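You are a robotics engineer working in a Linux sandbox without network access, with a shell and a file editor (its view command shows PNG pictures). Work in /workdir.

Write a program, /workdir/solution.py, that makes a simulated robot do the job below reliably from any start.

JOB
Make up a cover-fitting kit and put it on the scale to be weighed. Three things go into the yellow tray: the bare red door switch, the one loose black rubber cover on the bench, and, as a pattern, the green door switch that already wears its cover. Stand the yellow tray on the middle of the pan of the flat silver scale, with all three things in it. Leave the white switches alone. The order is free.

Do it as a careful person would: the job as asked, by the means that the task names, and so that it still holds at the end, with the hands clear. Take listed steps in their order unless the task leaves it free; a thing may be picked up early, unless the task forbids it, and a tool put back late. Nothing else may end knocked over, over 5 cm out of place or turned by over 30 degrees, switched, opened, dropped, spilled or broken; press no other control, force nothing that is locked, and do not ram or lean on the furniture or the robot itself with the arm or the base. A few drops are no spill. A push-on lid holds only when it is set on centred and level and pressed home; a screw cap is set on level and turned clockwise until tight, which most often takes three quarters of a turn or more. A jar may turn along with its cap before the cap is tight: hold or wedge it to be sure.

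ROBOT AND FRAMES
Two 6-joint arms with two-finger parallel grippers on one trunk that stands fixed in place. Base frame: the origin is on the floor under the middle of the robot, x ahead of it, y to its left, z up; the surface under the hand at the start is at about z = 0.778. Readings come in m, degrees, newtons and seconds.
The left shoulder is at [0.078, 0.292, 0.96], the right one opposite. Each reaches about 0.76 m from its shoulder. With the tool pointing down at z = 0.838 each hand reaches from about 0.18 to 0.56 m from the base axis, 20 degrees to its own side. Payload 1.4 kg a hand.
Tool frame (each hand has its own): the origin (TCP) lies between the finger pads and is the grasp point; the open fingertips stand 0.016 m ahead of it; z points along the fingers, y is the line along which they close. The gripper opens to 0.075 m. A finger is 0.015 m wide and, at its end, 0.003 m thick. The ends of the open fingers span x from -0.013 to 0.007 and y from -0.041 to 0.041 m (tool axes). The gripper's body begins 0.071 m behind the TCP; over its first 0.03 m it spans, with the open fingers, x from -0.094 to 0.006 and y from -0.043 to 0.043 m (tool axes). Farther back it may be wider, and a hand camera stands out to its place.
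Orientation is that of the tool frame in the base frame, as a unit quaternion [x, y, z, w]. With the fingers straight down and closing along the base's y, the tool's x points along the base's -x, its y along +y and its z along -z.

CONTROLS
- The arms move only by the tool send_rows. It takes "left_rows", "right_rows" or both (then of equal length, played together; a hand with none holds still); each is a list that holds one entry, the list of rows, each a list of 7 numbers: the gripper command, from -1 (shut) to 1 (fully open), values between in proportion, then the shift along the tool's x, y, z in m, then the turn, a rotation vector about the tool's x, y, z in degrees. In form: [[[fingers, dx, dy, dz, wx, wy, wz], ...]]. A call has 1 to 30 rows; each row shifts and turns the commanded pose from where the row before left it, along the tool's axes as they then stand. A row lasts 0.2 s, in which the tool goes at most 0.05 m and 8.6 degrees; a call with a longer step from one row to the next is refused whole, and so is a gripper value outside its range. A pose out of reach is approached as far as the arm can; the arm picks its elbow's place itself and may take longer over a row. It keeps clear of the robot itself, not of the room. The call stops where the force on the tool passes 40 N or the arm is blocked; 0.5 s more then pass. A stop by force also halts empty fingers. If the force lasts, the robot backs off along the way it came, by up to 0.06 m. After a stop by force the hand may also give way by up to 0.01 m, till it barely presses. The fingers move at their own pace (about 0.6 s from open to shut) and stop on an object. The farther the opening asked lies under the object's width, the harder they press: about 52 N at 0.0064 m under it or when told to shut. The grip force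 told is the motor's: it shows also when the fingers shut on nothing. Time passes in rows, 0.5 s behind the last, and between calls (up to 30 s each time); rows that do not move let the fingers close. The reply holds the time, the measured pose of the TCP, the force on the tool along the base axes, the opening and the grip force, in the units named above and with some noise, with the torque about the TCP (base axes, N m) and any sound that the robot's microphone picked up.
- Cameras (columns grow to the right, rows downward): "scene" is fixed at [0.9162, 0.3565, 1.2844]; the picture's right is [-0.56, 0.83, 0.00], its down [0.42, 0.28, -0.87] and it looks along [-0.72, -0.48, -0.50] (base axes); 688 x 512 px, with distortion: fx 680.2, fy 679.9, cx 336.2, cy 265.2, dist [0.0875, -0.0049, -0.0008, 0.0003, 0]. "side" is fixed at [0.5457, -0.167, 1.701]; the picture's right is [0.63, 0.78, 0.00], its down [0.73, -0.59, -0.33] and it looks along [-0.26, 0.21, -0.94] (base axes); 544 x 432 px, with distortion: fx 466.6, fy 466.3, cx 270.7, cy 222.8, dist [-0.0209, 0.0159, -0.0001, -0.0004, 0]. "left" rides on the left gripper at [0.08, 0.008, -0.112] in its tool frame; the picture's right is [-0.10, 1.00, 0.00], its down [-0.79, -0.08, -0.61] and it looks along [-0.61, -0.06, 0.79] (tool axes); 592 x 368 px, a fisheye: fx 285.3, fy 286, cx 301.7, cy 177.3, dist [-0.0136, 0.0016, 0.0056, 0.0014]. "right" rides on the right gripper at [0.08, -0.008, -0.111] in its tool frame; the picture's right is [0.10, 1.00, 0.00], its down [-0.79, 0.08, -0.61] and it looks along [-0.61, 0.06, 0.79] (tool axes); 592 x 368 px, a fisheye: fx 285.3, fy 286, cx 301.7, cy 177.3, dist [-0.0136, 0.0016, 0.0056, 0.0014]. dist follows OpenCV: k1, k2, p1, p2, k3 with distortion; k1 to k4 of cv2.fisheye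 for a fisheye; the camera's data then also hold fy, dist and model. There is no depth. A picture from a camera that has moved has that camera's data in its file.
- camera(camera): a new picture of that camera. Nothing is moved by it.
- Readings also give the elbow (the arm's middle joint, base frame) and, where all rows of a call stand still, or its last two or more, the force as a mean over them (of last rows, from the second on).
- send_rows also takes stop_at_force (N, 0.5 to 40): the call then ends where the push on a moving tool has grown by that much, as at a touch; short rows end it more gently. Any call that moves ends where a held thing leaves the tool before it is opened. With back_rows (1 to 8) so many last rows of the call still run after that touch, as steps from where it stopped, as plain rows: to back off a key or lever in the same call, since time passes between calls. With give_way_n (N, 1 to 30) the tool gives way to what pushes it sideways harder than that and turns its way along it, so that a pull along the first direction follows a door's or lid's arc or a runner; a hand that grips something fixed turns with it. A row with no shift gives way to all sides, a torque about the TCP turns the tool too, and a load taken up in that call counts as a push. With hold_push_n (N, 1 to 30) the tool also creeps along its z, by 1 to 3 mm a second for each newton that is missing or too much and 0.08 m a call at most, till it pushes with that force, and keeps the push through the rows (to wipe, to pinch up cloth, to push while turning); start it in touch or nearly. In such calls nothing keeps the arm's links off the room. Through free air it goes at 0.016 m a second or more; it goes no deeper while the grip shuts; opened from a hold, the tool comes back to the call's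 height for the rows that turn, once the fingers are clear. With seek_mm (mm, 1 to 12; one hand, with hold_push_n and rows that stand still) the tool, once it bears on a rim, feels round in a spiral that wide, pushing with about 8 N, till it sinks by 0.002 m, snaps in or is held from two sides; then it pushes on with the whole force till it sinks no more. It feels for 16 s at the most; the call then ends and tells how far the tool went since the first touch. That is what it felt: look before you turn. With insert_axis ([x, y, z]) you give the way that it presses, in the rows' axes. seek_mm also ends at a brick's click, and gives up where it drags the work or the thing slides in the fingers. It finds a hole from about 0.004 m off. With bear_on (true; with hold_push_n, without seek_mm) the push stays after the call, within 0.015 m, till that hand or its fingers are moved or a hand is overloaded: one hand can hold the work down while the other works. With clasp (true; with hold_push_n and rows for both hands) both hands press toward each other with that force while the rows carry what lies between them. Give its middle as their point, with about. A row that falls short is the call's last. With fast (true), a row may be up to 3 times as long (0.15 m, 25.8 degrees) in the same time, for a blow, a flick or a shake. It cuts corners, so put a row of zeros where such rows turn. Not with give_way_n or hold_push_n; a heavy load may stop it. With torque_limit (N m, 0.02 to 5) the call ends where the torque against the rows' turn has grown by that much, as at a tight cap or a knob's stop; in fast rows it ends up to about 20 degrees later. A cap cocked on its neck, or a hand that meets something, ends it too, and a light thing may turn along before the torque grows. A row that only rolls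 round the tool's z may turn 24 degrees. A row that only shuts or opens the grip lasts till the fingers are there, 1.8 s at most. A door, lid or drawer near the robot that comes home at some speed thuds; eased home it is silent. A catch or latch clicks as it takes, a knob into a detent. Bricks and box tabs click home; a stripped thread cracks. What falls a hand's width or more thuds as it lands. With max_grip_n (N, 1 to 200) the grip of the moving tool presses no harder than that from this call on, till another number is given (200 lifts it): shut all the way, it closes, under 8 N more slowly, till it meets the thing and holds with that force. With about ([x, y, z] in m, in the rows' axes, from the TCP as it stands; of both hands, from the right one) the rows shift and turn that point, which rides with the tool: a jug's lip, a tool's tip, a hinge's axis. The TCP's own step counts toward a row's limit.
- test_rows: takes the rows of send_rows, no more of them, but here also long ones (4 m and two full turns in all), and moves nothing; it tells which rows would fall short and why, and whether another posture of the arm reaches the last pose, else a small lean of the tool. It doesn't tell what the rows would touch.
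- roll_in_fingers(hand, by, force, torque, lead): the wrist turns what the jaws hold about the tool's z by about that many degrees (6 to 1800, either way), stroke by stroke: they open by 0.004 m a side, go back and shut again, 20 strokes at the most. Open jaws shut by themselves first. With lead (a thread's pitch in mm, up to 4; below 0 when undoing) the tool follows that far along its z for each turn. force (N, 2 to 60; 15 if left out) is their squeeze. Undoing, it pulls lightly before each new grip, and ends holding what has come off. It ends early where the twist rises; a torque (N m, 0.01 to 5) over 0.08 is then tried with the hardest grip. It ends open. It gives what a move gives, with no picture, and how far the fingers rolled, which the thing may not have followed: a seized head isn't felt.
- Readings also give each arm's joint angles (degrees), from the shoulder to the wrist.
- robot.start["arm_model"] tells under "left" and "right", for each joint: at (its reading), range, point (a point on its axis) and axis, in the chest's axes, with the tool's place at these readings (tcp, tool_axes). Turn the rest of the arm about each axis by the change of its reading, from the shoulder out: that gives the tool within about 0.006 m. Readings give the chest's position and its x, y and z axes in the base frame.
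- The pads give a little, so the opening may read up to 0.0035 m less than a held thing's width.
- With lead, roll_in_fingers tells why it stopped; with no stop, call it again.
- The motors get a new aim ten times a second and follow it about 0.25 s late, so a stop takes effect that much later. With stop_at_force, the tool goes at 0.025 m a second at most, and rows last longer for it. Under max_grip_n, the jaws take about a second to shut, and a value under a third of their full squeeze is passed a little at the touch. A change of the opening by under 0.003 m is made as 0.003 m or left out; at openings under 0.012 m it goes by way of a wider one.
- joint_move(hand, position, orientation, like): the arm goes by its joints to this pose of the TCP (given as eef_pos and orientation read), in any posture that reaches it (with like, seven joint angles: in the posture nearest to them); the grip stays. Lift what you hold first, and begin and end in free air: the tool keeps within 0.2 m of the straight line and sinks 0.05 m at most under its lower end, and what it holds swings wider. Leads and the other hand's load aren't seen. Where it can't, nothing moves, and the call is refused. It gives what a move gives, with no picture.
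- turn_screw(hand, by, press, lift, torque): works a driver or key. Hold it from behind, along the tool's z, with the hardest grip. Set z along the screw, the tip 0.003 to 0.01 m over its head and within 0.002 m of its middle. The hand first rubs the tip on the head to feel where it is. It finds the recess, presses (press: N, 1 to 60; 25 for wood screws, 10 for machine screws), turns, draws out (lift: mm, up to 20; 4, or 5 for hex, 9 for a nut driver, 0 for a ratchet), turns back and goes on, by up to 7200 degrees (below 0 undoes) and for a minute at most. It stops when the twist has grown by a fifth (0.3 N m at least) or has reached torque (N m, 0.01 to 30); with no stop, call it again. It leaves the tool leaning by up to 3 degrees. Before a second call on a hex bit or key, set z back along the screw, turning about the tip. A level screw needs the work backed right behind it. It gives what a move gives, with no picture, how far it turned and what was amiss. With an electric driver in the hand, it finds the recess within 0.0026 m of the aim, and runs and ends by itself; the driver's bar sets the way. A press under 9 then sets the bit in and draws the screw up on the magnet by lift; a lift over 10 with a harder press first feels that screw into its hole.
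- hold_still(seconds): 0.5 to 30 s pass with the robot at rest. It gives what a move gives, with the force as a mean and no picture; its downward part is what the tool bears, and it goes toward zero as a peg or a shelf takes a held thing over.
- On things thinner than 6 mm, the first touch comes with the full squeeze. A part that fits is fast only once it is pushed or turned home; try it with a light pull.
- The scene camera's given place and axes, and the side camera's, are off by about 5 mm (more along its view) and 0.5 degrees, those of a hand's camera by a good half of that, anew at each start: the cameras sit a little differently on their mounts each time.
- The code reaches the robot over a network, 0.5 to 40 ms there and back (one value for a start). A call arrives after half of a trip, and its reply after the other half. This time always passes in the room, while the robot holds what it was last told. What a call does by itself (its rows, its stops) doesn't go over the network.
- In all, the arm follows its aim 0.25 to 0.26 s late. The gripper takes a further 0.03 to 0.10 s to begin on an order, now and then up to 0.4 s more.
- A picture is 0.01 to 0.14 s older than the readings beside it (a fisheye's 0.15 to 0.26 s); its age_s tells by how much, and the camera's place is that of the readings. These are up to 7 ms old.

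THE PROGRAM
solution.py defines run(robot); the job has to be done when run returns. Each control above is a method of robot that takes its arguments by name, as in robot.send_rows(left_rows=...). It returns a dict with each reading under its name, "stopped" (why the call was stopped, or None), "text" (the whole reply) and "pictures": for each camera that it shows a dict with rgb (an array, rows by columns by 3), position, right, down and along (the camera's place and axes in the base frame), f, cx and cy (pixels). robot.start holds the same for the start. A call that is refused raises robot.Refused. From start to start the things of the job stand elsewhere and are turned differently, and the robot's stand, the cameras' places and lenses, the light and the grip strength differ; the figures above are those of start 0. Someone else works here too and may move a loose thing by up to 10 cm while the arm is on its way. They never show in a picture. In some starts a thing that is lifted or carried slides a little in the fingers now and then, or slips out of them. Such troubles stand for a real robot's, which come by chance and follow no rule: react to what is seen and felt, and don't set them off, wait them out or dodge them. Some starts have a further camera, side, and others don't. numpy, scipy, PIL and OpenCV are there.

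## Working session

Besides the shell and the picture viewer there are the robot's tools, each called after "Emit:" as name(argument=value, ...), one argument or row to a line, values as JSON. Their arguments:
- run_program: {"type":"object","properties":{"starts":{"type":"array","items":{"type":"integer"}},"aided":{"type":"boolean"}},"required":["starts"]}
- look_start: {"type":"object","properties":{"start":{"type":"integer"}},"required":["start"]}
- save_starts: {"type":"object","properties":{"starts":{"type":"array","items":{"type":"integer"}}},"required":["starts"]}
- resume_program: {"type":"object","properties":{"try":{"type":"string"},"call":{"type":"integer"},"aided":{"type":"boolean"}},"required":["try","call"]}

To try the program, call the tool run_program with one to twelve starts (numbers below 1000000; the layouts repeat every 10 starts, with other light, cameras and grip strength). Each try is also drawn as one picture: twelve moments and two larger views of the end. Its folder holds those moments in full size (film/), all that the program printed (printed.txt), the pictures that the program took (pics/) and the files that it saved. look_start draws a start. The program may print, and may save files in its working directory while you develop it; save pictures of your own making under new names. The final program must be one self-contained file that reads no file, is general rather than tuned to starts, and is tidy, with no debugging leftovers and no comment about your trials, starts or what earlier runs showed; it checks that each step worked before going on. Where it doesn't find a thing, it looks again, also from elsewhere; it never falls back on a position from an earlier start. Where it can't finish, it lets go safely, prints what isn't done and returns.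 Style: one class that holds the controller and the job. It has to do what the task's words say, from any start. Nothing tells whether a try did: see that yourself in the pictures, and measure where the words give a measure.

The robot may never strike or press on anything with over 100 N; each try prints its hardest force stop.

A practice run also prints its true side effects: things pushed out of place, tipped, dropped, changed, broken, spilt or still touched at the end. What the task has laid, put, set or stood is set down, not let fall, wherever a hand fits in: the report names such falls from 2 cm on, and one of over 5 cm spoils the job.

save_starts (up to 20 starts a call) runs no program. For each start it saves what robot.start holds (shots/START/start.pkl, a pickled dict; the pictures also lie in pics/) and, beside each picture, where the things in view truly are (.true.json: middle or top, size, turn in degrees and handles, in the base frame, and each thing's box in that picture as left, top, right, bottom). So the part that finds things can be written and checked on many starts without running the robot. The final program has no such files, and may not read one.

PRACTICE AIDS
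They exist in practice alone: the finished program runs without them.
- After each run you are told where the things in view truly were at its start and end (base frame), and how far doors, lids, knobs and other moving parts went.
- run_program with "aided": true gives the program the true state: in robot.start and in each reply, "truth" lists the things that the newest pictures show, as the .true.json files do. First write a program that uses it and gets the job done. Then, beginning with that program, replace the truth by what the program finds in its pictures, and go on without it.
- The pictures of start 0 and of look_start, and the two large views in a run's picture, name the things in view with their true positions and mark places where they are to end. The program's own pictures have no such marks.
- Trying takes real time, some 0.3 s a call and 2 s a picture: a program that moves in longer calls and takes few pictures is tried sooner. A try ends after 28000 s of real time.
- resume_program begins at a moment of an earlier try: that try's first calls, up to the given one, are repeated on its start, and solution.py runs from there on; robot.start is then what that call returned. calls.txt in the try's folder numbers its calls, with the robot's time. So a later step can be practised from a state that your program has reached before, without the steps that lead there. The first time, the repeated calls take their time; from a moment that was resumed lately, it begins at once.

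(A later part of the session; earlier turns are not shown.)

View /workdir/end_tiles_021.png

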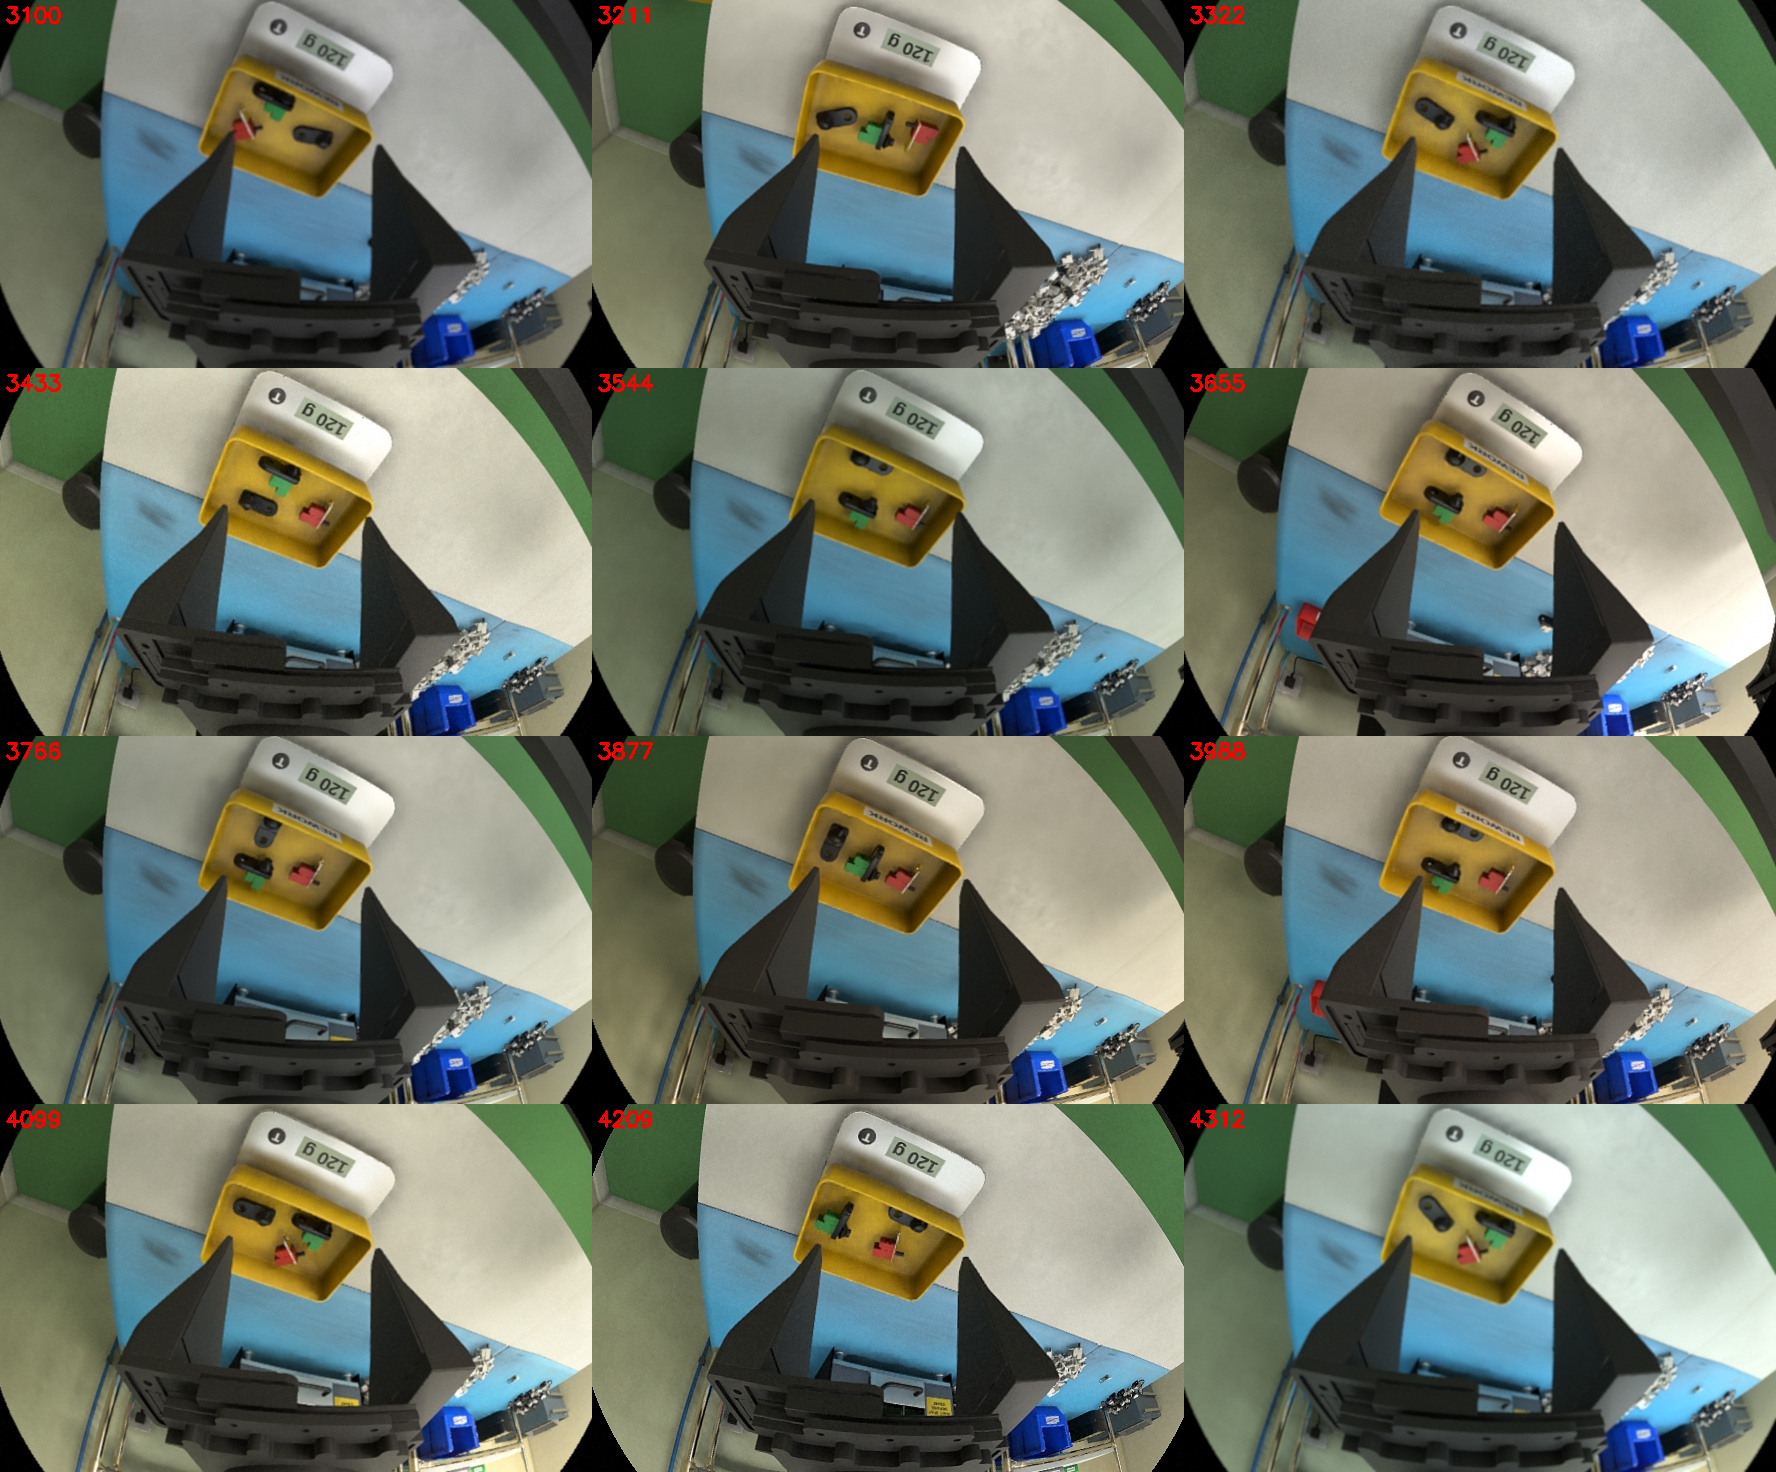

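```bash
cd /workdir && for d in runs/021_*; do cmp $d/solution.py solution.py && echo "$d same"; done
```

```text
runs/021_start3100 same
runs/021_start3211 same
runs/021_start3322 same
runs/021_start3433 same
runs/021_start3544 same
runs/021_start3655 same
runs/021_start3766 same
runs/021_start3877 same
runs/021_start3988 same
runs/021_start4099 same
runs/021_start4209 same
runs/021_start4312 same
```

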